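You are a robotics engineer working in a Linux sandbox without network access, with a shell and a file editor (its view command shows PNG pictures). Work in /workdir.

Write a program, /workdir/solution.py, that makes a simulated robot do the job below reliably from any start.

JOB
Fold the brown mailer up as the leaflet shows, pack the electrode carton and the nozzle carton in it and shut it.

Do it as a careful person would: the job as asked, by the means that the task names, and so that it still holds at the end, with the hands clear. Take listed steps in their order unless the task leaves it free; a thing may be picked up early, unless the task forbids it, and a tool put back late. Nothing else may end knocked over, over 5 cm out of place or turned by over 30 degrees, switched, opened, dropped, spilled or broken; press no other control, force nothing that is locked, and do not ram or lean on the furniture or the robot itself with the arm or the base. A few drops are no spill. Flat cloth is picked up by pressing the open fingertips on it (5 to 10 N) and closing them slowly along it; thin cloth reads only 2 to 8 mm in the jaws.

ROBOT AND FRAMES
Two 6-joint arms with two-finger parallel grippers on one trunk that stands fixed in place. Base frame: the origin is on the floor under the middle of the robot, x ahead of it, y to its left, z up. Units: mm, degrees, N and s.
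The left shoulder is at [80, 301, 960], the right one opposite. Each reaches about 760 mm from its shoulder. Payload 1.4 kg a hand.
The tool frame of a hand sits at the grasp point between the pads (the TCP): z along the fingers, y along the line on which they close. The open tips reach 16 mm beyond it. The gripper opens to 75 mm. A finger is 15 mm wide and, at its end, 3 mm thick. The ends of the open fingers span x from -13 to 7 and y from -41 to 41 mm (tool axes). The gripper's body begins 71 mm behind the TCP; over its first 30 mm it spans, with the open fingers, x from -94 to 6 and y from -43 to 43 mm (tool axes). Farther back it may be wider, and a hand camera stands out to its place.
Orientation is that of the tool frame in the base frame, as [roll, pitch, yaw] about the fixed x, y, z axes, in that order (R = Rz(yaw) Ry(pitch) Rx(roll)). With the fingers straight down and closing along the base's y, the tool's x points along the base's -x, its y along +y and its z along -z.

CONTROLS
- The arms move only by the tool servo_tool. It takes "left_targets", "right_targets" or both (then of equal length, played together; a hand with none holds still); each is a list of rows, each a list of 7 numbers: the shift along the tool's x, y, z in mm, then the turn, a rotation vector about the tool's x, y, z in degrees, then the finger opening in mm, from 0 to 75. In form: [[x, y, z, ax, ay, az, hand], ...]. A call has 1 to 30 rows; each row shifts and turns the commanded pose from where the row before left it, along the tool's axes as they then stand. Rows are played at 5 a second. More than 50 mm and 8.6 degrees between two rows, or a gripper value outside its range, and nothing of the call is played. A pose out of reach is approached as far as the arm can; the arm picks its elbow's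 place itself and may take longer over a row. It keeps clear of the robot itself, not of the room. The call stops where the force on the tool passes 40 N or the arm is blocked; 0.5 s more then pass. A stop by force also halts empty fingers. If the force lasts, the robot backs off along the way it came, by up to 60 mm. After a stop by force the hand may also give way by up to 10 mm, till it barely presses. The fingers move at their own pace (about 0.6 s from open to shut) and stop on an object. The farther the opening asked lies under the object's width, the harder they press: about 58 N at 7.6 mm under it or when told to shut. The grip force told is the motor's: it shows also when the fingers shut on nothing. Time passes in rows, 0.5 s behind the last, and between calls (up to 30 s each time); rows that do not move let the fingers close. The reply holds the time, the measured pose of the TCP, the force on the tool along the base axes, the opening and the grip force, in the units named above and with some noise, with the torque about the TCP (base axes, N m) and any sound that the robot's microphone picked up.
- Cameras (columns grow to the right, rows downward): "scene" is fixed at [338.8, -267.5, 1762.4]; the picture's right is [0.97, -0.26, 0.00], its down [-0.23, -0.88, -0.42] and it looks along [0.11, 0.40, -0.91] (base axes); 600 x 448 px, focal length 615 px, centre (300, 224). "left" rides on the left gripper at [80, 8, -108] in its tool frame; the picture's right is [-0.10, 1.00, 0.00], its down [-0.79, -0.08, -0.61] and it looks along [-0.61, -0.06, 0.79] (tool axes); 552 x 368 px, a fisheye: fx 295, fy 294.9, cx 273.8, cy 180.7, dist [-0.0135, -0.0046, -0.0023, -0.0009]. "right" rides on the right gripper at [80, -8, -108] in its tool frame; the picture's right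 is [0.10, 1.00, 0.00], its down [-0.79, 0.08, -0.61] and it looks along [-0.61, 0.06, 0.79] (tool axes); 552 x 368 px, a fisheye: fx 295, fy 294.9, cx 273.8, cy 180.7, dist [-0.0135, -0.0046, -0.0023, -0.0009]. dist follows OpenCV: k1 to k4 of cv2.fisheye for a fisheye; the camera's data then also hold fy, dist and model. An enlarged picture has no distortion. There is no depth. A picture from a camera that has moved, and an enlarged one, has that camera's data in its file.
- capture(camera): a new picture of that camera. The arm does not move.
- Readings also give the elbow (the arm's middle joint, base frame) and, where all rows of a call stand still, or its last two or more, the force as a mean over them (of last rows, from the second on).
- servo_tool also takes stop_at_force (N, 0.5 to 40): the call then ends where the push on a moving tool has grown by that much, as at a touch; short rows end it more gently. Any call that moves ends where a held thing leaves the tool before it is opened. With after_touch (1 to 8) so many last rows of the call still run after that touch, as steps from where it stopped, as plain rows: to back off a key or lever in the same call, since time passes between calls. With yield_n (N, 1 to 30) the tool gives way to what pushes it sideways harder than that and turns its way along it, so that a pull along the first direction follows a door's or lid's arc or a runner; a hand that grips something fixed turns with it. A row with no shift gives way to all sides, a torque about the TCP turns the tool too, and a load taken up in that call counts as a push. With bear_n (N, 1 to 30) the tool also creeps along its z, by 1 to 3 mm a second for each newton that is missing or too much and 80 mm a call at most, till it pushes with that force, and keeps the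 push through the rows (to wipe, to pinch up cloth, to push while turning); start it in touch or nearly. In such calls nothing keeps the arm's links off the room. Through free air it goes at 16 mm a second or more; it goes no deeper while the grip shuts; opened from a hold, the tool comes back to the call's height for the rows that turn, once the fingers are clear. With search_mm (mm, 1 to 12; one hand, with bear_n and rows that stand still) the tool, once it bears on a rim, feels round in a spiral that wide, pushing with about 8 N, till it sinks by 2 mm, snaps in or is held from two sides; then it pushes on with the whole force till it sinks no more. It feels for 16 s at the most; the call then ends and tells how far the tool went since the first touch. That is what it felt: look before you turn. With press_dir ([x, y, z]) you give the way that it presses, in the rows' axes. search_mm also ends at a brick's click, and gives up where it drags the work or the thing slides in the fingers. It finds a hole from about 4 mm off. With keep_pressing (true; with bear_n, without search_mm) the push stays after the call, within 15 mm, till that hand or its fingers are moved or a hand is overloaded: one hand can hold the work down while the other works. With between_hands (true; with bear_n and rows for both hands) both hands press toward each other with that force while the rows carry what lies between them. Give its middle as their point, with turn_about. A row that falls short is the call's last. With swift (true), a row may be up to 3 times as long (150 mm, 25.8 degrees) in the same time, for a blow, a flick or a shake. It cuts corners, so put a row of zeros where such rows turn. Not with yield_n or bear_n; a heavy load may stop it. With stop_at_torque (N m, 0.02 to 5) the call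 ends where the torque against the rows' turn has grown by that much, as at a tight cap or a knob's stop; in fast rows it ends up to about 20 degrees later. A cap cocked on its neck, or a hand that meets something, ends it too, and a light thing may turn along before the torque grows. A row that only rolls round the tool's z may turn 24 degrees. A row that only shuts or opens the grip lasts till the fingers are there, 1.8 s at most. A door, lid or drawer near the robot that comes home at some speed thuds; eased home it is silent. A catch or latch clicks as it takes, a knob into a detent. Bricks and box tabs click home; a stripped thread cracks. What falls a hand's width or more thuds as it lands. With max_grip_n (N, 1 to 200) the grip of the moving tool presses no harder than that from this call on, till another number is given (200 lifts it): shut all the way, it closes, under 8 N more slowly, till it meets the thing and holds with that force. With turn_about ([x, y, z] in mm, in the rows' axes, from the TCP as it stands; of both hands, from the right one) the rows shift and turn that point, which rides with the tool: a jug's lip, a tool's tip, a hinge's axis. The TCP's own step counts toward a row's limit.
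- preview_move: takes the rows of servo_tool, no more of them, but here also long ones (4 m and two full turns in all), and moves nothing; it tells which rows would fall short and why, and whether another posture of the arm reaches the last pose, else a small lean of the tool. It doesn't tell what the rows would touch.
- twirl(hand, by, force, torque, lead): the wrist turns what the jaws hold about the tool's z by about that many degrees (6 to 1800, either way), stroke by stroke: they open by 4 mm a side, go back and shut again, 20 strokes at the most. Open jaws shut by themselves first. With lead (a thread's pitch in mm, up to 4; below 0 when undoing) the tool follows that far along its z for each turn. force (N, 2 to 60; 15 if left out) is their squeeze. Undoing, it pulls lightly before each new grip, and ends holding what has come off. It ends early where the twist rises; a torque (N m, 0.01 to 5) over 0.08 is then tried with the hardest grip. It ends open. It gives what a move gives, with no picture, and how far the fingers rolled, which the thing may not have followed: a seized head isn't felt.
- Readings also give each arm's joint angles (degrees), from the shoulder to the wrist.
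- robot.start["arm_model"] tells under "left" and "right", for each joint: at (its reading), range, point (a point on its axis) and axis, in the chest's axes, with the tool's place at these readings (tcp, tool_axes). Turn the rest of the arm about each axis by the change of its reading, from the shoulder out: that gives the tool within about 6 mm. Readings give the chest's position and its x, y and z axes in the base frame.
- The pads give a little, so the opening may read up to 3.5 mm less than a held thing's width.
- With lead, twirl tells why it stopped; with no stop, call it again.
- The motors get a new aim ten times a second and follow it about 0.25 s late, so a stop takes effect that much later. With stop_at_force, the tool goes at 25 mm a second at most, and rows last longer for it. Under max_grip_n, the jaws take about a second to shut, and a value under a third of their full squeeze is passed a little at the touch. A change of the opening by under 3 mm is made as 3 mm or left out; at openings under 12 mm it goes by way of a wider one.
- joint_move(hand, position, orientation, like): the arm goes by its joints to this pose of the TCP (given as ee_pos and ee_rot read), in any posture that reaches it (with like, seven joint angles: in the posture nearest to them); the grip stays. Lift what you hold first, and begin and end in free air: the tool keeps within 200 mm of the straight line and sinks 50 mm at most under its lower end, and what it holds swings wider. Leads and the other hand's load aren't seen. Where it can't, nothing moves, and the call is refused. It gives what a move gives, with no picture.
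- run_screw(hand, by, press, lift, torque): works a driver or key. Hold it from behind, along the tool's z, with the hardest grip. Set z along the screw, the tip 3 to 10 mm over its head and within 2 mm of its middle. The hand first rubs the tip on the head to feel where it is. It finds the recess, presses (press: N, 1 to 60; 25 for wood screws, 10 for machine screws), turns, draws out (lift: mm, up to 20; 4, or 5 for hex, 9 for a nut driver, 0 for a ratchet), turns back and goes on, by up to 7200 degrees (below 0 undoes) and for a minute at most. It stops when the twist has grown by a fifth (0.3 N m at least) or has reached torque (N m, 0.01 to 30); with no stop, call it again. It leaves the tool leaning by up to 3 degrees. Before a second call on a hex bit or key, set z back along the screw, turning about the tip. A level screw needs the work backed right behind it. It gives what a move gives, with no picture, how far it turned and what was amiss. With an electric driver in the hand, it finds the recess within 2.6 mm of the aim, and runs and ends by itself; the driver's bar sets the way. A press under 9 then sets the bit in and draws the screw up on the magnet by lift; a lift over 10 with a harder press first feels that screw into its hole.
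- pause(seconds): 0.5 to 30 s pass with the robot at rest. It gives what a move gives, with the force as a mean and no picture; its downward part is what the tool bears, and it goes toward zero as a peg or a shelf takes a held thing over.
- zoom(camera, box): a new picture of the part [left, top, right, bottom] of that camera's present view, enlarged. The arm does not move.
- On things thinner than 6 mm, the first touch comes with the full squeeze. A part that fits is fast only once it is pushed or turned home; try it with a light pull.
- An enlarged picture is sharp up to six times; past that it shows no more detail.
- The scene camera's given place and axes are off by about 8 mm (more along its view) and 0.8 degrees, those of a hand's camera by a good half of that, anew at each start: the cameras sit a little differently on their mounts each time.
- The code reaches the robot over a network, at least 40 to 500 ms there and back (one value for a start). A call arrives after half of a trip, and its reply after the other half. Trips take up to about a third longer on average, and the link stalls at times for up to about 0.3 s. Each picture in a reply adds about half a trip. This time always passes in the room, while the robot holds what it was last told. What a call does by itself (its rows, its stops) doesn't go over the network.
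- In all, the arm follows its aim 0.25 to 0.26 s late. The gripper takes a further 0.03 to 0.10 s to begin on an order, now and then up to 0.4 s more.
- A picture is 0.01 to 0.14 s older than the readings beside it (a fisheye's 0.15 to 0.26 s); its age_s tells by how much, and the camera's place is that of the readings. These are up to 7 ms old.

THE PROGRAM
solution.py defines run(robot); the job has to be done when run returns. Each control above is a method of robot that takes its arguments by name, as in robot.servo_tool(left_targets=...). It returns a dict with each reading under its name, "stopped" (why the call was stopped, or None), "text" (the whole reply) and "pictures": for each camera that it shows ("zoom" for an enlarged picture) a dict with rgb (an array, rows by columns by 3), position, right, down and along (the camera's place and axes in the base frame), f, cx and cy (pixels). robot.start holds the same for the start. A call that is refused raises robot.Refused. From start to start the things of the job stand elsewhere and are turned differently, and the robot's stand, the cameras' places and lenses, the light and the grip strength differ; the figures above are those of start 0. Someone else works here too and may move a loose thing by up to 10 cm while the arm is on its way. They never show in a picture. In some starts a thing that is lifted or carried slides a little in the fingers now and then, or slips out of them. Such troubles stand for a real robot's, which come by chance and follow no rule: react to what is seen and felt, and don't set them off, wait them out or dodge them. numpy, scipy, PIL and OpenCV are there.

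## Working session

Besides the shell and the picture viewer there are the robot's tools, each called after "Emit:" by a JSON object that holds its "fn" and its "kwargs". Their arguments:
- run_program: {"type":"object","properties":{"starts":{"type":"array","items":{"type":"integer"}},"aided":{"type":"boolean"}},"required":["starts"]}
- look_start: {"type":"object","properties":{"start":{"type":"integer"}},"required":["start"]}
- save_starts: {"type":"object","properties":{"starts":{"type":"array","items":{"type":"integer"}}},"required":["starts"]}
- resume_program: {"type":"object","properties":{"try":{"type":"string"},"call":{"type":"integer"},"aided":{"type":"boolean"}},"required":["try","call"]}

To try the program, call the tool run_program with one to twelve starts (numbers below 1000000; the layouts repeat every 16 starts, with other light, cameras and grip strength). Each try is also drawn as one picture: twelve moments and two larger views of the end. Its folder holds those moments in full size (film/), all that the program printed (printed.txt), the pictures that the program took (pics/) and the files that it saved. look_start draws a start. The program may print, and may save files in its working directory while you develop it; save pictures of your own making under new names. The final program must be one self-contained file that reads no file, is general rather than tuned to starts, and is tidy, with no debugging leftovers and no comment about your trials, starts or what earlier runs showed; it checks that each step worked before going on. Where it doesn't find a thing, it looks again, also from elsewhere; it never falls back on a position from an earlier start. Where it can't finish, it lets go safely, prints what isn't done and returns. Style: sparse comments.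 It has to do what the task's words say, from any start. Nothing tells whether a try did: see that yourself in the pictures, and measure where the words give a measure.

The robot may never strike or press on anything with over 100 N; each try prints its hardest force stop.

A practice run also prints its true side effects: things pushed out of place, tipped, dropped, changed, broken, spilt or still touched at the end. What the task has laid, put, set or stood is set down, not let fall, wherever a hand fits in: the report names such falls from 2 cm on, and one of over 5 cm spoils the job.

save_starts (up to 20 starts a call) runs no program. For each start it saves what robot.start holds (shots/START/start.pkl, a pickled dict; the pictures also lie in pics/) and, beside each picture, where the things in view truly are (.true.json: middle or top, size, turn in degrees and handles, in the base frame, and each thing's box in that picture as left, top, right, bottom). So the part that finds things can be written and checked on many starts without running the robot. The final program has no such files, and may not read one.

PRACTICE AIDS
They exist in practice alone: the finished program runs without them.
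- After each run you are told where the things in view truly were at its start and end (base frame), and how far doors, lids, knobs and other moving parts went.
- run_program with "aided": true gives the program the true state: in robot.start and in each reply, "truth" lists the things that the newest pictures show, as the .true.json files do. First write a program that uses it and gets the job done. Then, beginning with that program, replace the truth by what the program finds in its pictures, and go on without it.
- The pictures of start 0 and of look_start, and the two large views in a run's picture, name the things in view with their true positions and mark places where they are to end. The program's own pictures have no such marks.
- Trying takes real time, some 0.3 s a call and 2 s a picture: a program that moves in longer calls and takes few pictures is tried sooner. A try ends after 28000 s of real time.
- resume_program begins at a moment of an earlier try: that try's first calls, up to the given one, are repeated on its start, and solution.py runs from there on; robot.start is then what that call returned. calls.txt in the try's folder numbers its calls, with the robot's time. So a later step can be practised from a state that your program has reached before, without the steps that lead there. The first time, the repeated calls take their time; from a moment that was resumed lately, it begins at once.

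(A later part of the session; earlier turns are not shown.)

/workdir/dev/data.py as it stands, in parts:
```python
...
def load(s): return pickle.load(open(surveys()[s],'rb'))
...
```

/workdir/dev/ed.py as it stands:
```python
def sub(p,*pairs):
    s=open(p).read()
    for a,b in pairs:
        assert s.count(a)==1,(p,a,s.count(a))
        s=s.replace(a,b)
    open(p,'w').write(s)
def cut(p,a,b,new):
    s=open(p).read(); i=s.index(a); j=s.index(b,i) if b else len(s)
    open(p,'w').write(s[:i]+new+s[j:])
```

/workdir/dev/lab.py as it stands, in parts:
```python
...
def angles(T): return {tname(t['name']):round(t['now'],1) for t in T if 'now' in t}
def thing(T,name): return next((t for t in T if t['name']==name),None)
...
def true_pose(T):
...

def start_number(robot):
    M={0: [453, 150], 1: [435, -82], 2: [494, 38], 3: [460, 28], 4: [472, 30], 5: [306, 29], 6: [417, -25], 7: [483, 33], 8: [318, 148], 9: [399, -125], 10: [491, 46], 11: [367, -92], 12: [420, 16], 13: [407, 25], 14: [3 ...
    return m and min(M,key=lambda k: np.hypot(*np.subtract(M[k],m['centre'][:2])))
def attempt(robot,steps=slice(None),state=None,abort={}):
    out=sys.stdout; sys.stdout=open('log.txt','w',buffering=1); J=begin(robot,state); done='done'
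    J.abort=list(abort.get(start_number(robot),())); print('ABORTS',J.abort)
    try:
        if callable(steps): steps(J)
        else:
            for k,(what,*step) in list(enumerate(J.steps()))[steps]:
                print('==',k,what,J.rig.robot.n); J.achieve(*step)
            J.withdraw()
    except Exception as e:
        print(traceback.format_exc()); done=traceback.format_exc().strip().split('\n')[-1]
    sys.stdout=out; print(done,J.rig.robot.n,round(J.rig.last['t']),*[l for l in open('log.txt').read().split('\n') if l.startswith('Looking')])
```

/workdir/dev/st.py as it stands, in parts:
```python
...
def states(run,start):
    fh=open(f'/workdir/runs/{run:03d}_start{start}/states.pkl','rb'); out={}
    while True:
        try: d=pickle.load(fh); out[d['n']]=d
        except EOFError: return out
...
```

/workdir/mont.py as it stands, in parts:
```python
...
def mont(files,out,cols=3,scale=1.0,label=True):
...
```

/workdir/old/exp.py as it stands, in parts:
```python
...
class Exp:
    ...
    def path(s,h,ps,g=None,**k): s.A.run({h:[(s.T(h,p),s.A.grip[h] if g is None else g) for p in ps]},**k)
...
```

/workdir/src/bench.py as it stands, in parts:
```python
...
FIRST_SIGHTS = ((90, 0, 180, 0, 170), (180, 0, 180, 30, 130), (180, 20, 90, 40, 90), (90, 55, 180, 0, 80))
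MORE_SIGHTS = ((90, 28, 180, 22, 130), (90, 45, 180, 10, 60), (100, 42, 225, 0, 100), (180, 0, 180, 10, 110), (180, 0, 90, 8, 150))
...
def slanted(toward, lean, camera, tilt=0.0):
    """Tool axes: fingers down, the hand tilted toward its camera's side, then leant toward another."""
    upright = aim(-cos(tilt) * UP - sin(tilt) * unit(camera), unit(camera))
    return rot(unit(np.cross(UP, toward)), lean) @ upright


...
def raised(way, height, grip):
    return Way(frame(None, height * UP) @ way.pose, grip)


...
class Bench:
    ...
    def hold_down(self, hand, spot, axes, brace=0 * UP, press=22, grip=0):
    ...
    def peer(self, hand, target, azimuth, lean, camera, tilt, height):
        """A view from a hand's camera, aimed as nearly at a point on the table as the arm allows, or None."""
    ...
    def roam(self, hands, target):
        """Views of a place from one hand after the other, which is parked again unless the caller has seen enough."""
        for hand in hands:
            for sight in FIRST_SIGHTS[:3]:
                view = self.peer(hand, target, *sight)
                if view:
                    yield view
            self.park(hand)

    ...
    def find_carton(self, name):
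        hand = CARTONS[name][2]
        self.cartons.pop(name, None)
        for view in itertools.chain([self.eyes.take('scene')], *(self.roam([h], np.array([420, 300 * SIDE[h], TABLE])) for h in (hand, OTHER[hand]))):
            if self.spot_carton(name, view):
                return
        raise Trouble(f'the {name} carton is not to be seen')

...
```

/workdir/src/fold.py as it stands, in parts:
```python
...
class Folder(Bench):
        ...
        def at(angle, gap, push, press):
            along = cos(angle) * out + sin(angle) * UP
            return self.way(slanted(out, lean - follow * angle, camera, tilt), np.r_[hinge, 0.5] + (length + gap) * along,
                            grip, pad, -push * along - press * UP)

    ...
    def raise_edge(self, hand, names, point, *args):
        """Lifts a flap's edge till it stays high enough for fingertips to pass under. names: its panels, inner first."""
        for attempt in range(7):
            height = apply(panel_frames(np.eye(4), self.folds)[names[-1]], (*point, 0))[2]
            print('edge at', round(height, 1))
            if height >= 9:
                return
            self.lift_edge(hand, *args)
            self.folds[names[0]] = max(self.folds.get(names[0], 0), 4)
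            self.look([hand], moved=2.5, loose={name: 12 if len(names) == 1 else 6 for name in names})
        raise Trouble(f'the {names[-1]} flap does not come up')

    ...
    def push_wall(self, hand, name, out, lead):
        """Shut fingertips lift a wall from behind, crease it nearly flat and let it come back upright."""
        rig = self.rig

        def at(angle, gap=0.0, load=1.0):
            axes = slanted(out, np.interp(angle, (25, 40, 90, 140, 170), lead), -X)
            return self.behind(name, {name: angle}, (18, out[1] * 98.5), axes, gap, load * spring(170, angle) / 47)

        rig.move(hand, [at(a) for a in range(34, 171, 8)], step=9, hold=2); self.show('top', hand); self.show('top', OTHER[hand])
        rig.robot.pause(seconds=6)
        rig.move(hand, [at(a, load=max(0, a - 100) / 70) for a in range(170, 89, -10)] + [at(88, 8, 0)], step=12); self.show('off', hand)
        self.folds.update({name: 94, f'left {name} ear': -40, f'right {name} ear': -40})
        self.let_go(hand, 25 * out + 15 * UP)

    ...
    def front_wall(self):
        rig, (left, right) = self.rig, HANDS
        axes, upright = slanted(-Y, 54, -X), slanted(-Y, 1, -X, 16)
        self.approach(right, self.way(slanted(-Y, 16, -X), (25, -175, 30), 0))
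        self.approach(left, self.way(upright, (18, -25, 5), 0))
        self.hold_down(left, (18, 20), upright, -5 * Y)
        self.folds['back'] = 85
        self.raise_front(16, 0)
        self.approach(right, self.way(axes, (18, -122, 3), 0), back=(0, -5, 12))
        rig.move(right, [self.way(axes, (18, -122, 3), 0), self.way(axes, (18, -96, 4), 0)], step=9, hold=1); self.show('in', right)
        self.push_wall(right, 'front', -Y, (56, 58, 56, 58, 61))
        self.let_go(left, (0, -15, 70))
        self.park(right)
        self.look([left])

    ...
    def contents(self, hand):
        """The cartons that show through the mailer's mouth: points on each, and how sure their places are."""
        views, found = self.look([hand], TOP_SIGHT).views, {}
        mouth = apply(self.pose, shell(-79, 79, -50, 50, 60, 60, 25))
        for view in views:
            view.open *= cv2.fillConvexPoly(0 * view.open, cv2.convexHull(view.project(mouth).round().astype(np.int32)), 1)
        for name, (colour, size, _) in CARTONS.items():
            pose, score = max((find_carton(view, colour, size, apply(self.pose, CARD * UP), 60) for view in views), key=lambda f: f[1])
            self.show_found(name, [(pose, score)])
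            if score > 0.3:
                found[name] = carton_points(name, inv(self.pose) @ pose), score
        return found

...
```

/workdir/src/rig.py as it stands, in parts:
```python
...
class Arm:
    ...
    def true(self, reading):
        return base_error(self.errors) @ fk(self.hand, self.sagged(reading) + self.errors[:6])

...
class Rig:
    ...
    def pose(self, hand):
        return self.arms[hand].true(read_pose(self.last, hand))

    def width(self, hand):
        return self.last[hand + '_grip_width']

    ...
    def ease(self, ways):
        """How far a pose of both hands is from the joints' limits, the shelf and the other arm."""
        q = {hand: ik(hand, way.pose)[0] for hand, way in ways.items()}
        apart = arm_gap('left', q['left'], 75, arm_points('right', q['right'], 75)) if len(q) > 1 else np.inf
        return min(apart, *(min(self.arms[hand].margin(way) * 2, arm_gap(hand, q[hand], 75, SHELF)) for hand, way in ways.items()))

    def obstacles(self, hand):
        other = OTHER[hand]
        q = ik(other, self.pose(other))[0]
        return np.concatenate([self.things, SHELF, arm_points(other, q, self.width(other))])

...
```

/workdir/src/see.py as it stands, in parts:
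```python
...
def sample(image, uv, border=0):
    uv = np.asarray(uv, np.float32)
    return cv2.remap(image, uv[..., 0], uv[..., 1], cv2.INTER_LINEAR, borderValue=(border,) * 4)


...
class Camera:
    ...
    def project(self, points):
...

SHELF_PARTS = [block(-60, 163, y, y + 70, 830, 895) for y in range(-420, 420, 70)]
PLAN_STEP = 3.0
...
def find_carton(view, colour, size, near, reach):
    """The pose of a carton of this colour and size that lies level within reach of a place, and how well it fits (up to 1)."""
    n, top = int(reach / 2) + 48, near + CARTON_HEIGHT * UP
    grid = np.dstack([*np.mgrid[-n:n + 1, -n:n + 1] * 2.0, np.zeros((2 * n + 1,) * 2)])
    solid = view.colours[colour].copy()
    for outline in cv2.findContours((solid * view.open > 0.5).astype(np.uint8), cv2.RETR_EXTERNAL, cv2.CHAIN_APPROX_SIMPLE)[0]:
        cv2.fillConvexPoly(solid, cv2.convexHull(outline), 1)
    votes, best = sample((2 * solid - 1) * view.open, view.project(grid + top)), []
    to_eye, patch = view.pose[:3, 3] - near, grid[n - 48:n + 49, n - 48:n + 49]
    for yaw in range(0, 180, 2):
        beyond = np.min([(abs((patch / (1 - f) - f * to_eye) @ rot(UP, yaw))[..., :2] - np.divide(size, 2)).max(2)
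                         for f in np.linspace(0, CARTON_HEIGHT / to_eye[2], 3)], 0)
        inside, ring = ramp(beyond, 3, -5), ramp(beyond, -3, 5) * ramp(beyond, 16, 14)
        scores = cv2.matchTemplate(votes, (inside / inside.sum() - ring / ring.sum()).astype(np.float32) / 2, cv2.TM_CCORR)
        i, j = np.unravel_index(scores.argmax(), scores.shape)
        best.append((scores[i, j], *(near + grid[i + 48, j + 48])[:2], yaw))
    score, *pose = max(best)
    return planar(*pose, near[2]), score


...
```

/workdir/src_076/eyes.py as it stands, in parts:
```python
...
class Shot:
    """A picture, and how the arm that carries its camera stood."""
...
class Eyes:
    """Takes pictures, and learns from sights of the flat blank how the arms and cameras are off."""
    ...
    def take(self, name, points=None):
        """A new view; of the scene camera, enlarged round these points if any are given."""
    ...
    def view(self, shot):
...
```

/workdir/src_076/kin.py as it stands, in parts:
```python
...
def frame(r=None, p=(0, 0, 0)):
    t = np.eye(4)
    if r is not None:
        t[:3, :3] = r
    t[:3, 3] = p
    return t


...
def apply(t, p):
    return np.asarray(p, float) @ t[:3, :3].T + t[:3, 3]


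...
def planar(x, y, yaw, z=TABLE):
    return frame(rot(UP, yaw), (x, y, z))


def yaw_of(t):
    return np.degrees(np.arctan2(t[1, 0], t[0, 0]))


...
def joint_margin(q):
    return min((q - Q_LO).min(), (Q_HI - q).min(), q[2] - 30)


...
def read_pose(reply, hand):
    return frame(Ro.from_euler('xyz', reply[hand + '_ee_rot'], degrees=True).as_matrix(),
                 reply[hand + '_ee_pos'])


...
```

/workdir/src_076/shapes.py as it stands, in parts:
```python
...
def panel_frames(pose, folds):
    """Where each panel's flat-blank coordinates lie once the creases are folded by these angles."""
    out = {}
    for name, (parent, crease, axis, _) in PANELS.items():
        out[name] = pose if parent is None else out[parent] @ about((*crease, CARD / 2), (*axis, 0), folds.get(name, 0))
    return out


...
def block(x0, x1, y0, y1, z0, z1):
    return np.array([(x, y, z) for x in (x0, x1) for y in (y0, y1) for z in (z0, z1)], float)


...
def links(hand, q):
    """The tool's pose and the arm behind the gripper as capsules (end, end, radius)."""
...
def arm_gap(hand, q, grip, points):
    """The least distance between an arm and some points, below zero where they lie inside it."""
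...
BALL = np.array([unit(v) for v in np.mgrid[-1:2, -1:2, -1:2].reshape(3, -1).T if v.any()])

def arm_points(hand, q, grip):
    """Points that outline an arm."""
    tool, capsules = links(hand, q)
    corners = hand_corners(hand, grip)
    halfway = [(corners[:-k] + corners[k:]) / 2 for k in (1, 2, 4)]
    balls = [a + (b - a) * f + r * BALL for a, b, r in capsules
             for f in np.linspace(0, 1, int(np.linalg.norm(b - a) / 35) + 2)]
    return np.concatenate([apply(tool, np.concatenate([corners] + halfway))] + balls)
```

```bash
cd /workdir; cat dev/st.py; sed -n '152,158p' runs/080_start49/calls.txt | cut -c1-400; sed -n '200,208p' runs/080_start54/calls.txt | cut -c1-500; awk '/^== 6/,/^== 7/' runs/080_start54/log.txt | cut -c1-200 | tail -n +18
```

```text
import sys; sys.path.insert(0,'/workdir/dev')
from lab import *
def states(run,start):
    fh=open(f'/workdir/runs/{run:03d}_start{start}/states.pkl','rb'); out={}
    while True:
        try: d=pickle.load(fh); out[d['n']]=d
        except EOFError: return out
if __name__=='__main__':
    S=states(int(sys.argv[1]),int(sys.argv[2])); h=sys.argv[3]
    for n in map(int,sys.argv[4:]):
        r=S[n]['last']; q=ik(h,read_pose(r,h))[0]; c=S[n]['arms'][h].command
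        print(n,r[h+'_ee_pos'],'cmd',c[:3,3],'F',r[h+'_ft_force'],r[h+'_wrist_torque'],'q',q,'shelf %.0f'%arm_gap(h,q,0,SHELF),(r['stopped'] or '')[:30])
152 302.9 s servo_tool
153 304.8 s servo_tool
154 306.7 s servo_tool
155 311.4 s servo_tool
156 312.6 s servo_tool
157 314.3 s servo_tool
158 315.5 s servo_tool
200 454.6 s servo_tool
201 458.5 s servo_tool
202 458.8 s capture
203 465.0 s servo_tool
204 466.4 s servo_tool
205 469.8 s servo_tool
206 471.2 s servo_tool
207 480.0 s servo_tool
208 481.7 s servo_tool
Looking again: a move was refused (row 1 steps farther than a row can; nothing moved).
TURNED left 3.0
219 LOOK regain 3 sup 0.87/790 err 0.0,-0.2/-0.5 Lfe=-8(+8) Rfe=-8(+8) t 508
225 hold l [15 17  2] [-1  4 22] g0.0/39  front=78.1 Rfe=-8.2 Lfe=-8.2
edge at 59.7
227 in r [  25 -100    1] [ 1 -1  0] g0.0/34  
228 top r [ 23 -12  17] [ -1 -18  18] g0.0/34 0,1/0/0 front=154.8 Rfe=-54.2 Lfe=-54.2
228 top l [15 17  1] [ 0  3 24] g0.0/39  
230 off r [ 24 -68  44] [ 0  0 -2] g0.0/34  front=95.0 Rfe=-42.0 Lfe=-42.0
235 LOOK front_wall 2 sup 0.90/363 err -1.0,-0.7/-0.4 Rfe=-42 Lfe=-42 t 557
== 7 turning the mailer 235
```

```bash
cd /workdir; cat > /tmp/a.py <<'E'
import sys; sys.path.insert(0,'/workdir/dev')
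from st import *
for st,ns in ((49,(154,155)),(57,(130,131)),(54,(188,189))):
    S=states(80,st)
    for n in ns:
        d=S[n]; r=d['last']; P=d['pose']
        out=[]
        for h in HANDS:
            T=inv(P)@d['arms'][h].true(read_pose(r,h)); out.append(f"{h} {apply(T,TIPS).round()} F {(np.array(r[h+'_ft_force'])@P[:3,:3]).round()} T {r[h+'_wrist_torque']}")
        q={h:ik(h,d['arms'][h].true(read_pose(r,h)))[0] for h in HANDS}
        print(st,n,*out,'apart %.0f %.0f'%(arm_gap('left',q['left'],0,arm_points('right',q['right'],0)),arm_gap('right',q['right'],0,arm_points('left',q['left'],0))),angles(r.get('truth',[])).get('front'),P[:2,3],round(yaw_of(P)))
    print(r['text'][:700])
S=states(80,54)
for n in range(190,209):
    r=S[n]['last']; print(n,r['left_ee_pos'],r['right_ee_pos'],[ (k,v) for k,v in r.items() if 'reach' in k], (S[n]['arms']['left'].command[:3,3]))
E
python3 /tmp/a.py
```

```text
49 154 left [15. 16.  1.] F [-2.  4. 23.] T [0.01, 0.05, 0.01] right [ 18. -97.   2.] F [ 1. -3. -1.] T [0.07, 0.02, 0.02] apart 50 50 16.9 [388.9 -41.2] -4
49 155 left [16. 21.  5.] F [-1.  1.  4.] T [0.01, 0.05, -0.01] right [ 17. -10.  32.] F [ 2. -0.  2.] T [0.05, 0.01, 0.02] apart 19 17 134.5 [388.9 -41.2] -4
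t: 311.4
left_ee_pos: [398.1, -31.0, 762.1]
left_ee_rot: [177.3, 16.6, 174.3]
left_ft_force: [-1.1, 1.4, 3.6]
left_wrist_torque: [0.01, 0.05, -0.01]
left_grip_width: 0.0
left_grasp_force: 0.1
left_joint angles: [45.5, 53.7, 0.0, 75.9, 39.2, 102.7, 39.0]
left_elbow: [223.1, 134.1, 1116.0]
right_ee_pos: [401.1, -69.1, 773.0]
right_ee_rot: [118.4, -2.4, 176.4]
right_ft_force: [1.8, -0.6, 1.8]
right_wrist_torque: [0.05, 0.01, 0.02]
right_grip_width: 0.0
right_grasp_force: 39.9
right_joint angles: [12.2, 49.8, 0.0, 111.6, -6.3, 31.6, 31.2]
right_elbow: [276.8, -253.1, 1129.9]
right joints allow a turn about the tool's z of: [90.0, -150.0]
chest position: [0.1, 0.1, 960.0]
chest axes: [[1.0, 0.0, 
57 130 left [13. 18.  2.] F [-1.  4. 24.] T [0.12, 0.02, 0.02] right [ 17. -98.   3.] F [ 3. -2. -1.] T [0.09, 0.03, 0.01] apart 50 50 17.4 [345.9 -52.6] -3
57 131 left [14. 20.  5.] F [0. 1. 3.] T [0.03, 0.01, 0.03] right [ 15. -12.  33.] F [ 2. -0.  2.] T [0.13, -0.04, -0.04] apart 19 17 133.4 [345.9 -52.6] -3
t: 281.0
left_ee_pos: [358.2, -42.3, 762.9]
left_ee_rot: [179.9, 15.7, 176.5]
left_ft_force: [0.4, 0.6, 2.8]
left_wrist_torque: [0.03, 0.01, 0.03]
left_grip_width: 0.0
left_grasp_force: 0.7
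left_joint angles: [49.2, 49.0, 0.0, 84.6, 35.3, 101.2, 44.6]
left_elbow: [203.1, 133.8, 1132.9]
right_ee_pos: [362.1, -76.9, 779.3]
right_ee_rot: [118.3, -2.7, 176.9]
right_ft_force: [1.7, -0.4, 2.0]
right_wrist_torque: [0.13, -0.04, -0.04]
right_grip_width: 0.0
right_grasp_force: 40.5
right_joint angles: [12.2, 44.5, 0.0, 122.3, -10.9, 31.2, 30.7]
right_elbow: [260.0, -256.0, 1148.3]
right joints allow a turn about the tool's z of: [90.0, -150.0]
chest position: [0.1, 0.1, 960.1]
chest axes: [[1.0, 0.00
54 188 left [14. 18.  2.] F [-2.  4. 21.] T [0.19, 0.07, 0.02] right [ 16. -97.   3.] F [ 2. -3. -1.] T [0.07, -0.02, 0.03] apart 50 50 17.8 [385.2 -39.4] -4
54 189 left [16. 25.  5.] F [ 2. -1.  5.] T [0.08, 0.01, -0.01] right [ 14. -10.  32.] F [ 3. -2.  2.] T [0.05, 0.01, -0.03] apart 23 20 138.9 [385.2 -39.4] -4
t: 426.8
left_ee_pos: [403.2, -26.7, 763.1]
left_ee_rot: [-179.8, 17.2, 173.5]
left_ft_force: [2.0, -1.4, 5.0]
left_wrist_torque: [0.08, 0.01, -0.01]
left_grip_width: 0.2
left_grasp_force: 0.7
left_joint angles: [44.1, 51.5, 0.0, 80.0, 34.6, 100.3, 36.3]
left_elbow: [222.9, 142.3, 1123.9]
right_ee_pos: [402.7, -68.1, 785.7]
right_ee_rot: [115.4, -5.1, 175.1]
right_ft_force: [3.3, -1.9, 1.6]
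right_wrist_torque: [0.05, 0.01, -0.03]
right_grip_width: 0.0
right_grasp_force: 39.6
right_joint angles: [11.6, 49.3, 0.0, 112.4, -8.9, 28.7, 36.0]
right_elbow: [276.1, -255.8, 1132.0]
right joints allow a turn about the tool's z of: [80.0, -160.0]
chest position: [-0.1, -0.2, 959.9]
chest axes: [[1.0, 0
190 [411.5, -36.5, 767.6] [402.8, -67.8, 785.3] [] [393.3 -19.  755.5]
191 [399.0, -35.4, 825.7] [402.8, -67.8, 785.3] [] [403.2 -26.7 763.1]
192 [398.9, -35.3, 825.4] [406.1, -68.0, 786.2] [] [392.2 -27.3 821.5]
193 [398.9, -35.4, 825.4] [406.7, -104.1, 817.3] [] [392.2 -27.3 821.5]
194 [225.8, 512.3, 926.8] [407.0, -104.1, 817.5] [] [392.2 -27.3 821.5]
195 [225.3, 511.6, 926.0] [215.8, -497.3, 953.8] [] [225.8 512.3 926.8]
196 [225.0, 515.8, 950.1] [215.9, -497.3, 953.9] [] [225.8 512.3 926.8]
197 [225.0, 515.8, 950.1] [215.9, -497.3, 953.9] [] [224.6 516.  951.8]
198 [312.6, 123.8, 891.6] [216.0, -497.4, 954.0] [] [224.6 516.  951.8]
199 [312.6, 123.8, 891.6] [216.0, -497.4, 954.0] [] [312.7 123.7 889.4]
200 [224.8, 515.8, 951.2] [216.0, -497.4, 954.1] [] [312.7 123.7 889.4]
201 [224.9, 515.9, 951.3] [312.2, -106.6, 879.5] [] [224.6 516.  951.8]
202 [224.9, 515.9, 951.3] [312.2, -106.6, 879.5] [] [224.6 516.  951.8]
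203 [225.0, 515.9, 951.3] [216.0, -496.9, 954.2] [] [224.6 516.  951.8]
204 [225.0, 515.9, 951.3] [215.9, -497.2, 954.0] [] [224.6 516.  951.8]
205 [225.0, 516.0, 951.4] [421.6, -193.8, 812.0] [] [224.6 516.  951.8]
206 [224.8, 515.9, 951.5] [421.3, -193.8, 811.7] [] [224.6 516.  951.8]
207 [285.1, -106.9, 1014.7] [421.1, -193.8, 811.5] [('left hand out of reach, approached as far as the arm can', 'row 24 (row 24: the arm would meet the other arm; short by 12.0 mm and 1.0 degrees)')] [224.6 516.  951.8]
208 [285.3, -106.8, 1014.8] [421.1, -193.8, 811.6] [] [ 285.1 -106.9 1014.7]
```

```bash
cd /workdir; cat > dev/closes.py <<'E'
import sys; sys.path.insert(0,'/workdir/dev')
from st import *
import re
for d in sorted(glob.glob('/workdir/runs/*_start*')):
    run,st=map(int,re.findall(r'(\d+)_start(\d+)',d)[0])
    if run<int(sys.argv[1]) or not os.path.exists(d+'/states.pkl') or not os.path.exists(d+'/log.txt'): continue
    L=[l.split() for l in open(d+'/log.txt') if re.match(r'\d+ (half r|curl|enter|free)',l)]
    if not L: continue
    S=states(run,st); out=[]
    for l in L:
        s=S.get(int(l[0]))
        if not s: continue
        T=s['last']['truth']; A=angles(T); P=true_pose(T)
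        if P is None: continue
        P=s['G']@P
        tip=apply(panel_frames(np.eye(4),A)['tuck'],(0,262,1.5)); w=apply(inv(P)@s['arms']['right'].true(read_pose(s['last'],'right')),TIPS)
        out.append('%s %.0f/%.0f(%.0f,%.0f)'%(l[1][0],A['lid'],A['tuck'],*tip[1:])+(' h%.0f,%.0f b%.0f'%(*w[1:],(inv(s['pose'])@P)[1,3]) if len(out) in (0,4) else ''))
    print(run,st,*[o for k,o in enumerate(out) if k in (0,2,4,5,6,7) or k>9])
E
python3 dev/closes.py 70
```

```text
76 28 h 27/92(-42,121) h-14,125 b-0 c 28/120(-26,102) c 28/134(-14,97) h2,107 b-7 e 28/138(-11,96) e 31/138(-12,94) e 36/138(-15,87)
76 32 h 46/61(-73,111) h-25,121 b1 c 50/89(-61,83) c 51/116(-40,70) h-15,103 b1 e 53/122(-34,66) e 58/123(-34,59) e 61/121(-35,54)
76 33 h 26/93(-34,127) h-9,128 b-1 c 26/120(-19,109) c 13/130(-4,115) h20,104 b-26 e 20/140(0,105) e 28/137(-8,99) e 28/142(-4,98)
76 40 h 28/89(-45,122) h-16,125 b-0 c 30/118(-28,101) c 35/129(-22,90) h-3,106 b-8 e 41/135(-20,82) e 48/135(-22,73) e 54/136(-22,66)
76 41 h 28/92(-43,120) h-16,124 b1 c 40/108(-42,90) c 41/123(-30,83) h-11,105 b-3 e 48/126(-31,73) e 54/126(-31,64) e 60/126(-31,57)
78 33 h 49/56(-76,110) h-24,120 b1 c 54/83(-66,79) c 55/108(-46,66) h-19,101 b3 e 61/111(-44,55) e 65/110(-44,48) e 69/110(-43,43)
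79 48 h 48/56(-76,110) h-23,120 b0 c 53/83(-66,80) c 54/112(-43,66) h-17,101 b0 e 61/116(-40,55) e 67/115(-40,46) e 71/114(-39,40)
79 50 h 49/57(-77,108) h-25,118 b0 c 53/84(-66,79) c 54/112(-44,67) h-17,102 b1 e 58/115(-41,60) e 62/116(-39,54) e 66/116(-39,48)
80 51 h 48/58(-76,109) h-23,119 b2 c 53/81(-68,81) c 54/106(-49,68) h-19,102 b2 e 61/110(-45,56) e 66/110(-45,48) e 67/110(-45,45)
80 52 h 48/58(-75,110) h-23,121 b1 c 54/67(-76,90) c 56/96(-57,68) h-23,101 b3 c 56/106(-48,65) e 63/110(-45,52) e 68/109(-44,44) f 72/102(-49,37)
80 54 h 49/58(-76,108) h-23,119 b1 c 54/82(-67,80) c 54/105(-49,68) h-19,103 b3 e 62/110(-45,55) e 67/110(-45,46) e 71/108(-45,39)
80 56 h 46/63(-72,110) h-23,121 b0 c 49/91(-60,82) c 50/114(-41,73) h-16,104 b1 e 55/118(-38,64) e 61/118(-38,55) e 64/118(-38,50)
80 57 h 53/56(-80,101) h-20,115 b-1 c 57/73(-74,79) c 60/95(-58,62) h-23,102 b5 e 67/93(-59,49) e 73/89(-61,39) e 76/86(-62,32)
80 58 h 48/57(-76,110) h-23,119 b1 c 53/83(-66,80) c 54/109(-46,68) h-18,101 b1 e 59/112(-43,58) e 63/113(-42,51) e 66/113(-42,47)
80 59 h 49/59(-76,107) h-26,118 b0 c 52/88(-63,79) c 53/112(-43,69) h-18,101 b3 e 58/116(-40,60) e 63/116(-40,51) e 67/115(-39,46)
80 60 h 48/58(-75,110) h-24,119 b-0 c 52/85(-65,81) c 52/115(-41,68) h-15,102 b-1 e 53/124(-33,67) e 57/125(-32,60) e 61/124(-33,54)
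```

```bash
cd /workdir; cat > /tmp/a.py <<'E'
import sys; sys.path.insert(0,'/workdir/dev')
from st import *
import re
for run,st in ((80,57),(80,52),(80,54),(80,59),(80,60),(80,56)):
    d=f'/workdir/runs/{run:03d}_start{st}'
    L=[l.split() for l in open(d+'/log.txt') if re.match(r'\d+ (half r|curl|enter)',l)]
    S=states(run,st); out=[]
    for l in L[:7]:
        s=S[int(l[0])]; T=s['last']['truth']; P=s['G']@true_pose(T)
        w=apply(inv(s['pose'])@s['arms']['left'].true(read_pose(s['last'],'left')),TIPS)
        out.append('l%.1f b%.1f F%.0f bk%.0f|'%(w[1],(inv(s['pose'])@P)[1,3],(np.array(s['last']['left_ft_force'])@P[:3,:3])[1],angles(T)['back']))
    print(st,*out, list(S[int(L[0][0])]['last'].keys())[-6:] if st==57 else '')
E
python3 /tmp/a.py; ls runs/080_start57/pics | sed -n '1,3p;$p'; ls runs/080_start57/pics | wc -l
```

```text
57 l58.5 b-0.8 F2 bk91| l56.1 b-0.1 F7 bk91| l56.8 b0.9 F1 bk91| l58.6 b3.8 F4 bk91| l59.5 b4.8 F0 bk91| l59.6 b5.1 F5 bk91| l59.7 b5.3 F7 bk91| ["left joints allow a turn about the tool's z of", "right joints allow a turn about the tool's z of", 'chest position', 'chest axes', 'stops so far', 'truth']
52 l57.4 b1.1 F2 bk91| l58.6 b0.8 F2 bk91| l56.6 b1.1 F3 bk91| l56.7 b1.6 F-2 bk91| l57.1 b2.6 F3 bk91| l57.5 b2.7 F2 bk91| l57.9 b3.2 F-0 bk90| 
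54 l59.7 b0.5 F3 bk91| l57.7 b0.9 F2 bk91| l57.3 b0.9 F4 bk91| l57.1 b1.6 F5 bk91| l58.7 b2.8 F8 bk91| l58.4 b2.8 F5 bk91| l58.4 b2.8 F5 bk91| 
59 l59.8 b0.5 F2 bk91| l57.2 b0.9 F2 bk91| l57.0 b1.5 F4 bk91| l58.0 b2.5 F-3 bk91| l57.9 b2.6 F4 bk91| l57.8 b2.9 F4 bk91| l58.3 b2.9 F1 bk91| 
60 l62.0 b-0.3 F2 bk91| l59.9 b-0.2 F-2 bk91| l58.1 b-0.6 F7 bk91| l58.0 b-0.6 F1 bk91| l58.2 b-0.6 F-1 bk91| l58.1 b-0.9 F-0 bk91| l58.1 b-0.9 F-1 bk91| 
56 l58.7 b0.2 F2 bk91| l56.6 b0.2 F3 bk91| l56.4 b0.5 F4 bk91| l56.5 b1.2 F1 bk91| l57.0 b1.2 F-1 bk91| l57.5 b1.5 F-2 bk91| l57.6 b1.6 F-2 bk91| 
000_left.json
000_left.png
000_right.json
566_right.png
216
```

```bash
cd /workdir; ls runs/080_start53/pics | grep png | sed -n '14,30p' | tr '\n' ' '; cat mont.py | head -20; cd runs/080_start53/pics; python3 - <<'E'
from PIL import Image
import glob
fs=[f for n in (27,29,31,33,35,37) for f in sorted(glob.glob(f'{n:03d}_*.png'))]
print(fs)
W=Image.new('RGB',(1680,820))
for k,f in enumerate(fs[:6]): W.paste(Image.open(f).resize((552,400)),(k%3*560,k//3*410))
W.save('/workdir/v/m.png')
E
```

```text
029_right.png 031_zoom.png 033_scene.png 034_scene.png 035_scene.png 037_left.png 040_left.png 042_scene.png 044_left.png 047_left.png 051_right.png 053_right.png 056_zoom.png 058_left.png 062_right.png 065_scene.png 067_left.png import cv2,sys,glob,numpy as np
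def mont(files,out,cols=3,scale=1.0,label=True):
    a=[]
    for f in files:
        im=cv2.imread(f) if isinstance(f,str) else f
        if scale!=1: im=cv2.resize(im,None,fx=scale,fy=scale,interpolation=cv2.INTER_AREA if scale<1 else cv2.INTER_CUBIC)
        if label and isinstance(f,str): cv2.putText(im,f.split('/')[-1][:-4],(3,14),0,.5,(0,0,255),1)
        a.append(im)
    h=max(i.shape[0] for i in a); w=max(i.shape[1] for i in a)
    rows=(len(a)+cols-1)//cols
    M=np.zeros((rows*h,cols*w,3),'u1')
    for k,i in enumerate(a): M[k//cols*h:k//cols*h+i.shape[0],k%cols*w:k%cols*w+i.shape[1]]=i
    cv2.imwrite(out,M)
if __name__=='__main__':
    cols=int(sys.argv[1]); scale=float(sys.argv[2]); mont(sys.argv[3:],'/workdir/v/m.png',cols,scale)
['029_right.png', '031_zoom.png', '033_scene.png', '035_scene.png', '037_left.png']
```

View /workdir/v/m.png

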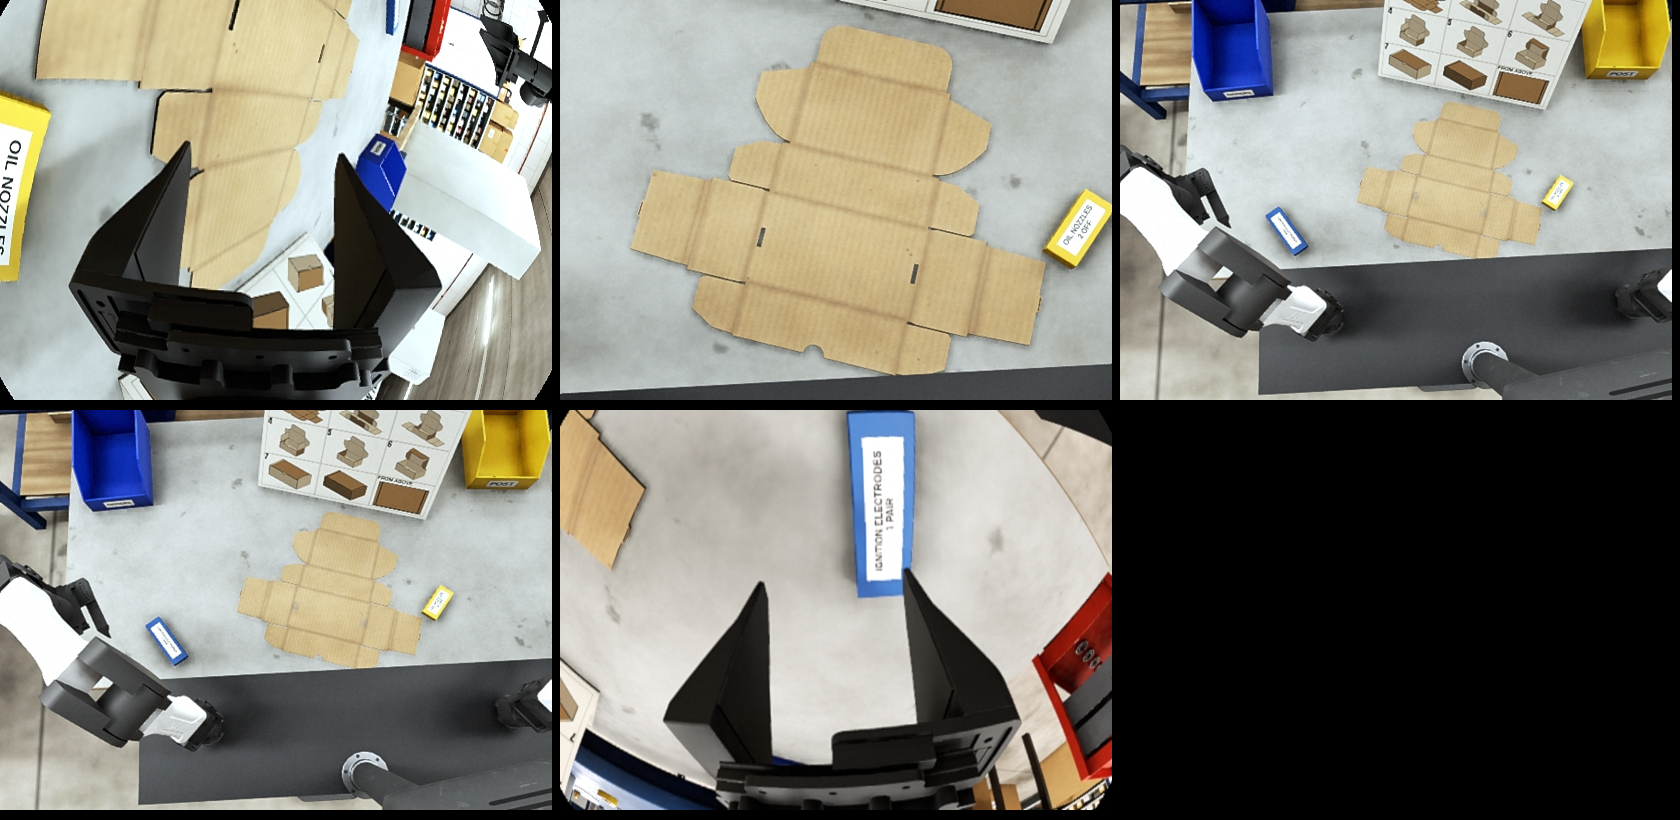

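```bash
cd /workdir; cat > /tmp/a.py <<'E'
import sys; sys.path.insert(0,'/workdir/dev')
from st import *
import json
from PIL import Image
S=states(80,53); D='/workdir/runs/080_start53/pics/'
ims=[]
for n,f,name in ((27,'035_scene','scene'),(29,'037_left','left'),(31,'040_left','left'),(33,'042_scene','scene'),(35,'044_left','left'),(37,'047_left','left')):
    s=S[n]; j=json.load(open(D+f+'.json')); pic=dict(j,rgb=np.array(Image.open(D+f+'.png').convert('RGB')))
    if n==27: print(j)
    class R: pass
    rig=Rig.__new__(Rig); rig.arms=s['arms']; rig.last=s['last']; e=Eyes(rig); e.x=s['x']; e.casts=s['casts']
    try: v=e.view(Shot(rig,name,pic))
    except Exception as x: print(x,j); continue
    t=thing(S[n]['last'].get('truth',[]),'electrode carton')
    p,sc=find_carton(v,'blue',(118,38),np.array((430,0,TABLE),float),540); p2,sc2=find_carton(v,'blue',(118,38),p[:3,3],20)
    p3,sc3=find_carton(v,'blue',(118,38),np.array((262,405,TABLE),float),130)
    print(n,p[:2,3],round(sc,2),round(sc2,2),p3[:2,3],round(sc3,2),t and t['centre'])
    im=pic['rgb'][...,::-1].copy(); im[v.open<.5]//=2; im[v.colours['blue']>.5]=(0,0,255); ims.append(im)
sys.path.insert(0,'/workdir'); from mont import mont; mont(ims,'/workdir/v/m.png',3,.9)
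E
python3 /tmp/a.py
```

```text
{'position': [63.4, 157.5, 1803.0], 'right': [-0.0437, -0.999, 0.0], 'down': [-0.966, 0.0423, -0.255], 'along': [0.2548, -0.0112, -0.9669], 'f': 512.3, 'cx': 300.0, 'cy': 224.0, 'age_s': 0.081}
27 [252. 410.] 0.55 0.56 [250. 411.] 0.56 [262.0, 405.0, 748.0]
29 [830. 196.] 0.48 0.37 [246. 413.] 0.78 [262.0, 405.0, 748.0]
31 [842. 150.] 0.46 0.39 [368. 499.] 0.18 [262.0, 405.0, 748.0]
33 [252. 410.] 0.54 0.55 [250. 411.] 0.55 [262.0, 405.0, 748.0]
35 [580. 540.] 0.38 0.38 [274. 479.] 0.19 [262.0, 405.0, 748.0]
37 [880. 156.] 0.47 0.35 [302. 319.] 0.2 [262.0, 405.0, 748.0]
```

View /workdir/v/m.png

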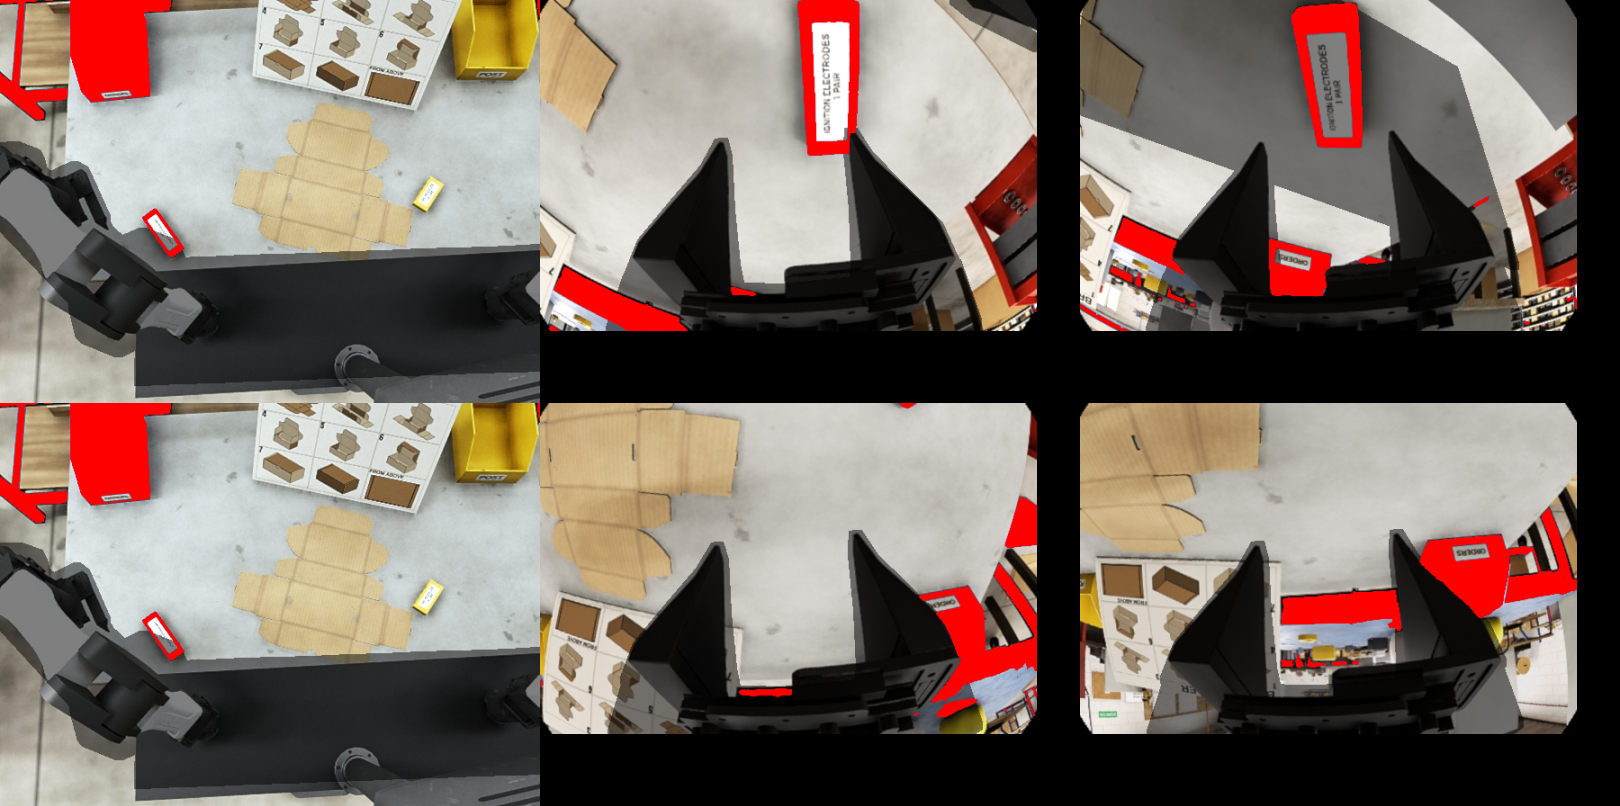

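```bash
cd /workdir; cp -r src src_080; cat > /tmp/e.py <<'E'
import sys; sys.path.insert(0,'/workdir/dev')
from ed import *
sub('src/see.py',
("SHELF_PARTS = [block(-60, 163, y, y + 70, 830, 895) for y in range(-420, 420, 70)]",
 "SHELF_PARTS = [block(*xs, y, y + 28, z, z + 33) for xs in ((-60, 70), (70, 130), (130, 163)) for y in range(-420, 420, 28) for z in (830, 862)]"),
("cv2.findContours((solid * view.open > 0.5)","cv2.findContours((solid > 0.5)"),
("sample((2 * solid - 1) * view.open, view.project(grid + top)), []","sample(solid - (1 - solid) * view.open, view.project(grid + top)), []"))
sub('src/fold.py',
("""            view.open *= cv2.fillConvexPoly(0 * view.open, cv2.convexHull(view.project(mouth).round().astype(np.int32)), 1)
""","""            within = cv2.fillConvexPoly(0 * view.open, cv2.convexHull(view.project(mouth).round().astype(np.int32)), 1)
            for image in (view.open, *view.colours.values()):
                image *= within
"""),
("[at(a) for a in range(34, 171, 8)], step=9, hold=2)","[at(a) for a in range(34, 163, 8)], step=9, hold=2)"),
("[at(a, load=max(0, a - 100) / 70) for a in range(170, 89, -10)]","[at(a, load=max(0, a - 100) / 65) for a in range(160, 89, -10)]"),
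("self.hold_down(left, (18, 20), upright, -5 * Y)","self.hold_down(left, (18, 20), upright, -5 * Y, 19)"),
("moved=2.5, loose={name: 12 if len(names) == 1 else 6 for name in names})","moved=2.5, loose={name: 12 if len(names) == 1 else 6 for name in names}, least=0.5)"))
sub('src/bench.py',
("""            for sight in FIRST_SIGHTS[:3]:
                view = self.peer(hand, target, *sight)
                if view:
                    yield view
""","""            for sight in (MORE_SIGHTS[-1], *FIRST_SIGHTS[:3]):
                view = self.peer(hand, target, *sight)
                if view:
                    yield view
                    yield self.eyes.take('scene')
"""),
('"""Views of a place from one hand after the other, which is parked again unless the caller has seen enough."""','"""Views of a place with one hand after the other brought near it, which stays there if the caller has seen enough."""'))
sub('src/shapes.py',
("def arm_points(hand, q, grip):\n    \"\"\"Points that outline an arm.\"\"\"","def arm_points(hand, q, grip, room=0.0):\n    \"\"\"Points that outline an arm, with some room round its links.\"\"\""),
("a + (b - a) * f + r * BALL for a, b, r in capsules","a + (b - a) * f + (r + room) * BALL for a, b, r in capsules"))
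sub('src/rig.py',("arm_points(other, q, self.width(other))]","arm_points(other, q, self.width(other), 12)]"))
sub('dev/lab.py',
("def start_number(robot):","""def which(robot,runs):
    '''The (run, start, call) whose state robot.start is.'''
    for run,st,n in runs:
        fh=open(f'/workdir/runs/{run:03d}_start{st}/states.pkl','rb')
        while True:
            d=pickle.load(fh)
            if d['n']==n: break
        if abs(d['last']['t']-robot.start['t'])<1.5 and np.allclose(d['last']['left_ee_pos'],robot.start['left_ee_pos'],atol=3) and np.allclose(d['last']['right_ee_pos'],robot.start['right_ee_pos'],atol=3): return run,st,n
    raise Exception('no state')
def start_number(robot):"""),
("sys.stdout=out; print(done,J.rig.robot.n,round(J.rig.last['t']),*[l for l in open('log.txt').read().split('\\n') if l.startswith('Looking')])",
 "sys.stdout=out; print(done,J.rig.robot.n,round(J.rig.last['t']),*[l for l in open('log.txt').read().split('\\n') if l.startswith('Looking')])\n    if state: print(open('log.txt').read()[-3500:])"))
E
python3 /tmp/e.py; python3 /tmp/a.py; grep -n "roam" src/*.py
```

```text
{'position': [63.4, 157.5, 1803.0], 'right': [-0.0437, -0.999, 0.0], 'down': [-0.966, 0.0423, -0.255], 'along': [0.2548, -0.0112, -0.9669], 'f': 512.3, 'cx': 300.0, 'cy': 224.0, 'age_s': 0.081}
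27 [248. 410.] 0.74 0.74 [248. 413.] 0.74 [262.0, 405.0, 748.0]
29 [252. 406.] 0.46 0.79 [246. 413.] 0.79 [262.0, 405.0, 748.0]
31 [842. 150.] 0.46 0.39 [246. 413.] 0.46 [262.0, 405.0, 748.0]
33 [248. 410.] 0.74 0.74 [248. 411.] 0.73 [262.0, 405.0, 748.0]
35 [874. 190.] 0.45 0.45 [274. 479.] 0.19 [262.0, 405.0, 748.0]
37 [880. 156.] 0.47 0.35 [302. 319.] 0.2 [262.0, 405.0, 748.0]
src/bench.py:126:    def roam(self, hands, target):
src/bench.py:139:        for view in itertools.chain([self.eyes.take('scene')], self.roam(HANDS, np.array([370, 0, TABLE]))):
src/bench.py:245:        for view in itertools.chain([self.eyes.take('scene')], *(self.roam([h], np.array([420, 300 * SIDE[h], TABLE])) for h in (hand, OTHER[hand]))):
```

View /workdir/v/m.png

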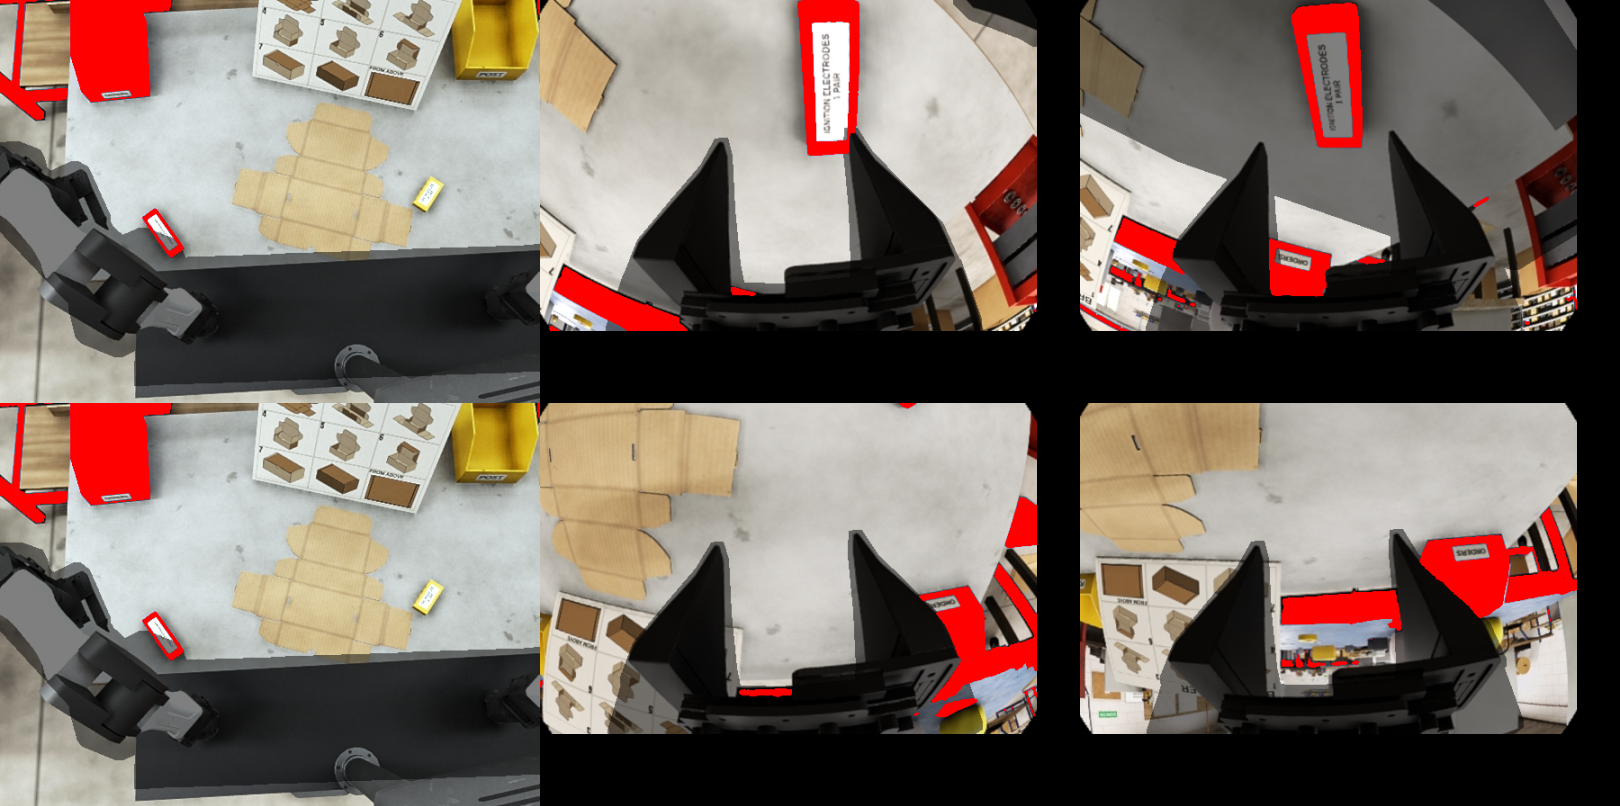

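```bash
cd /workdir; cat > /tmp/b.py <<'E'
import sys; sys.path.insert(0,'/workdir/dev')
from st import *
S=states(80,53)
for n in (28,30):
    s=S[n]; T=s['arms']['left'].true(read_pose(s['last'],'left')); q=ik('left',T)[0]
    print(apply(T,TIPS),apply(T,(80,8,-108)),T[:3,2],arm_gap('left',q,64,SHELF),s['last']['left_ft_force'],joint_margin(q))
E
python3 /tmp/b.py
```

```text
[275.5 395.  806. ] [206.1 355.  929.9] [ 0.  0. -1.] 28.813841379494107 [-0.3, 1.1, 1.1] 46.448817164984234
[245.2 412.8 807.4] [145.1 370.  907. ] [ 0.3  0.  -1. ] 0.6357439841269468 [0.3, -0.5, 0.5] 28.705426325899793
```

```bash
cd /workdir; cat > /tmp/b.py <<'E'
import sys; sys.path.insert(0,'/workdir/dev')
from st import *
S=states(80,53); s=S[28]
rig=Rig.__new__(Rig); rig.arms=s['arms']
def mk(L): return [frame(slanted(Y, lean, -X, tilt), (x, 0, 5 + abs(lean) / 2)) @ frame(None, -np.array(TIPS)) for lean, tilt, x in L]
old=[(0, 0,0), (0, 14,0), (0, 26,0), (7, 14,0), (-7, 14,0), (12, 26,0), (-12, 26,0)]
new=old+[(0,-14,0),(0,-26,0),(0,-26,22),(12,-14,0),(-12,-14,0)]
def best(L,pose):
    b=-99
    for held in mk(L):
        for turn in (0,180):
            P=pose@planar(0,0,turn,0)@held
            m=min(24,*(rig.ease({'left':raised(Way(P,0),z,62)}) for z in (0,60)))
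            b=max(b,m)
            if b>8: return b
    return b
for x in (180,210,240,270,310,400,520,600):
    print(x,end=': ')
    for y in (120,250,380,500):
        print(' '.join(''.join('.' if best(L,planar(x,y,yaw))>4 else 'X' for yaw in range(0,180,20)) for L in (old,new)),end='  | ')
    print(flush=True)
E
time python3 /tmp/b.py
```

```text
180: XXXXXXXXX XXXXXXX.X  | XXXXXXXXX XXXXXXXXX  | XXXXXXXXX XXXXXXXX.  | ....X.... .........  | 
210: XXXXXXXXX .........  | XXXXXXXXX .........  | XXXXXXX.. .........  | ...X..... .........  | 
240: XX.....XX .........  | XXX....XX .........  | XXX...... .........  | ......... .........  | 
270: ......... .........  | ......... .........  | ......... .........  | ......... .........  | 
310: ......... .........  | ......... .........  | ......... .........  | ......... .........  | 
400: ......... .........  | ......... .........  | ......... .........  | ......... .........  | 
520: ......... .........  | ......... .........  | ......... .........  | ......... .........  | 
600: ......... .........  | ......... .........  | ......... .........  | ......... .........  | 
real	0m10.021s
user	0m9.982s
sys	0m0.074s
```

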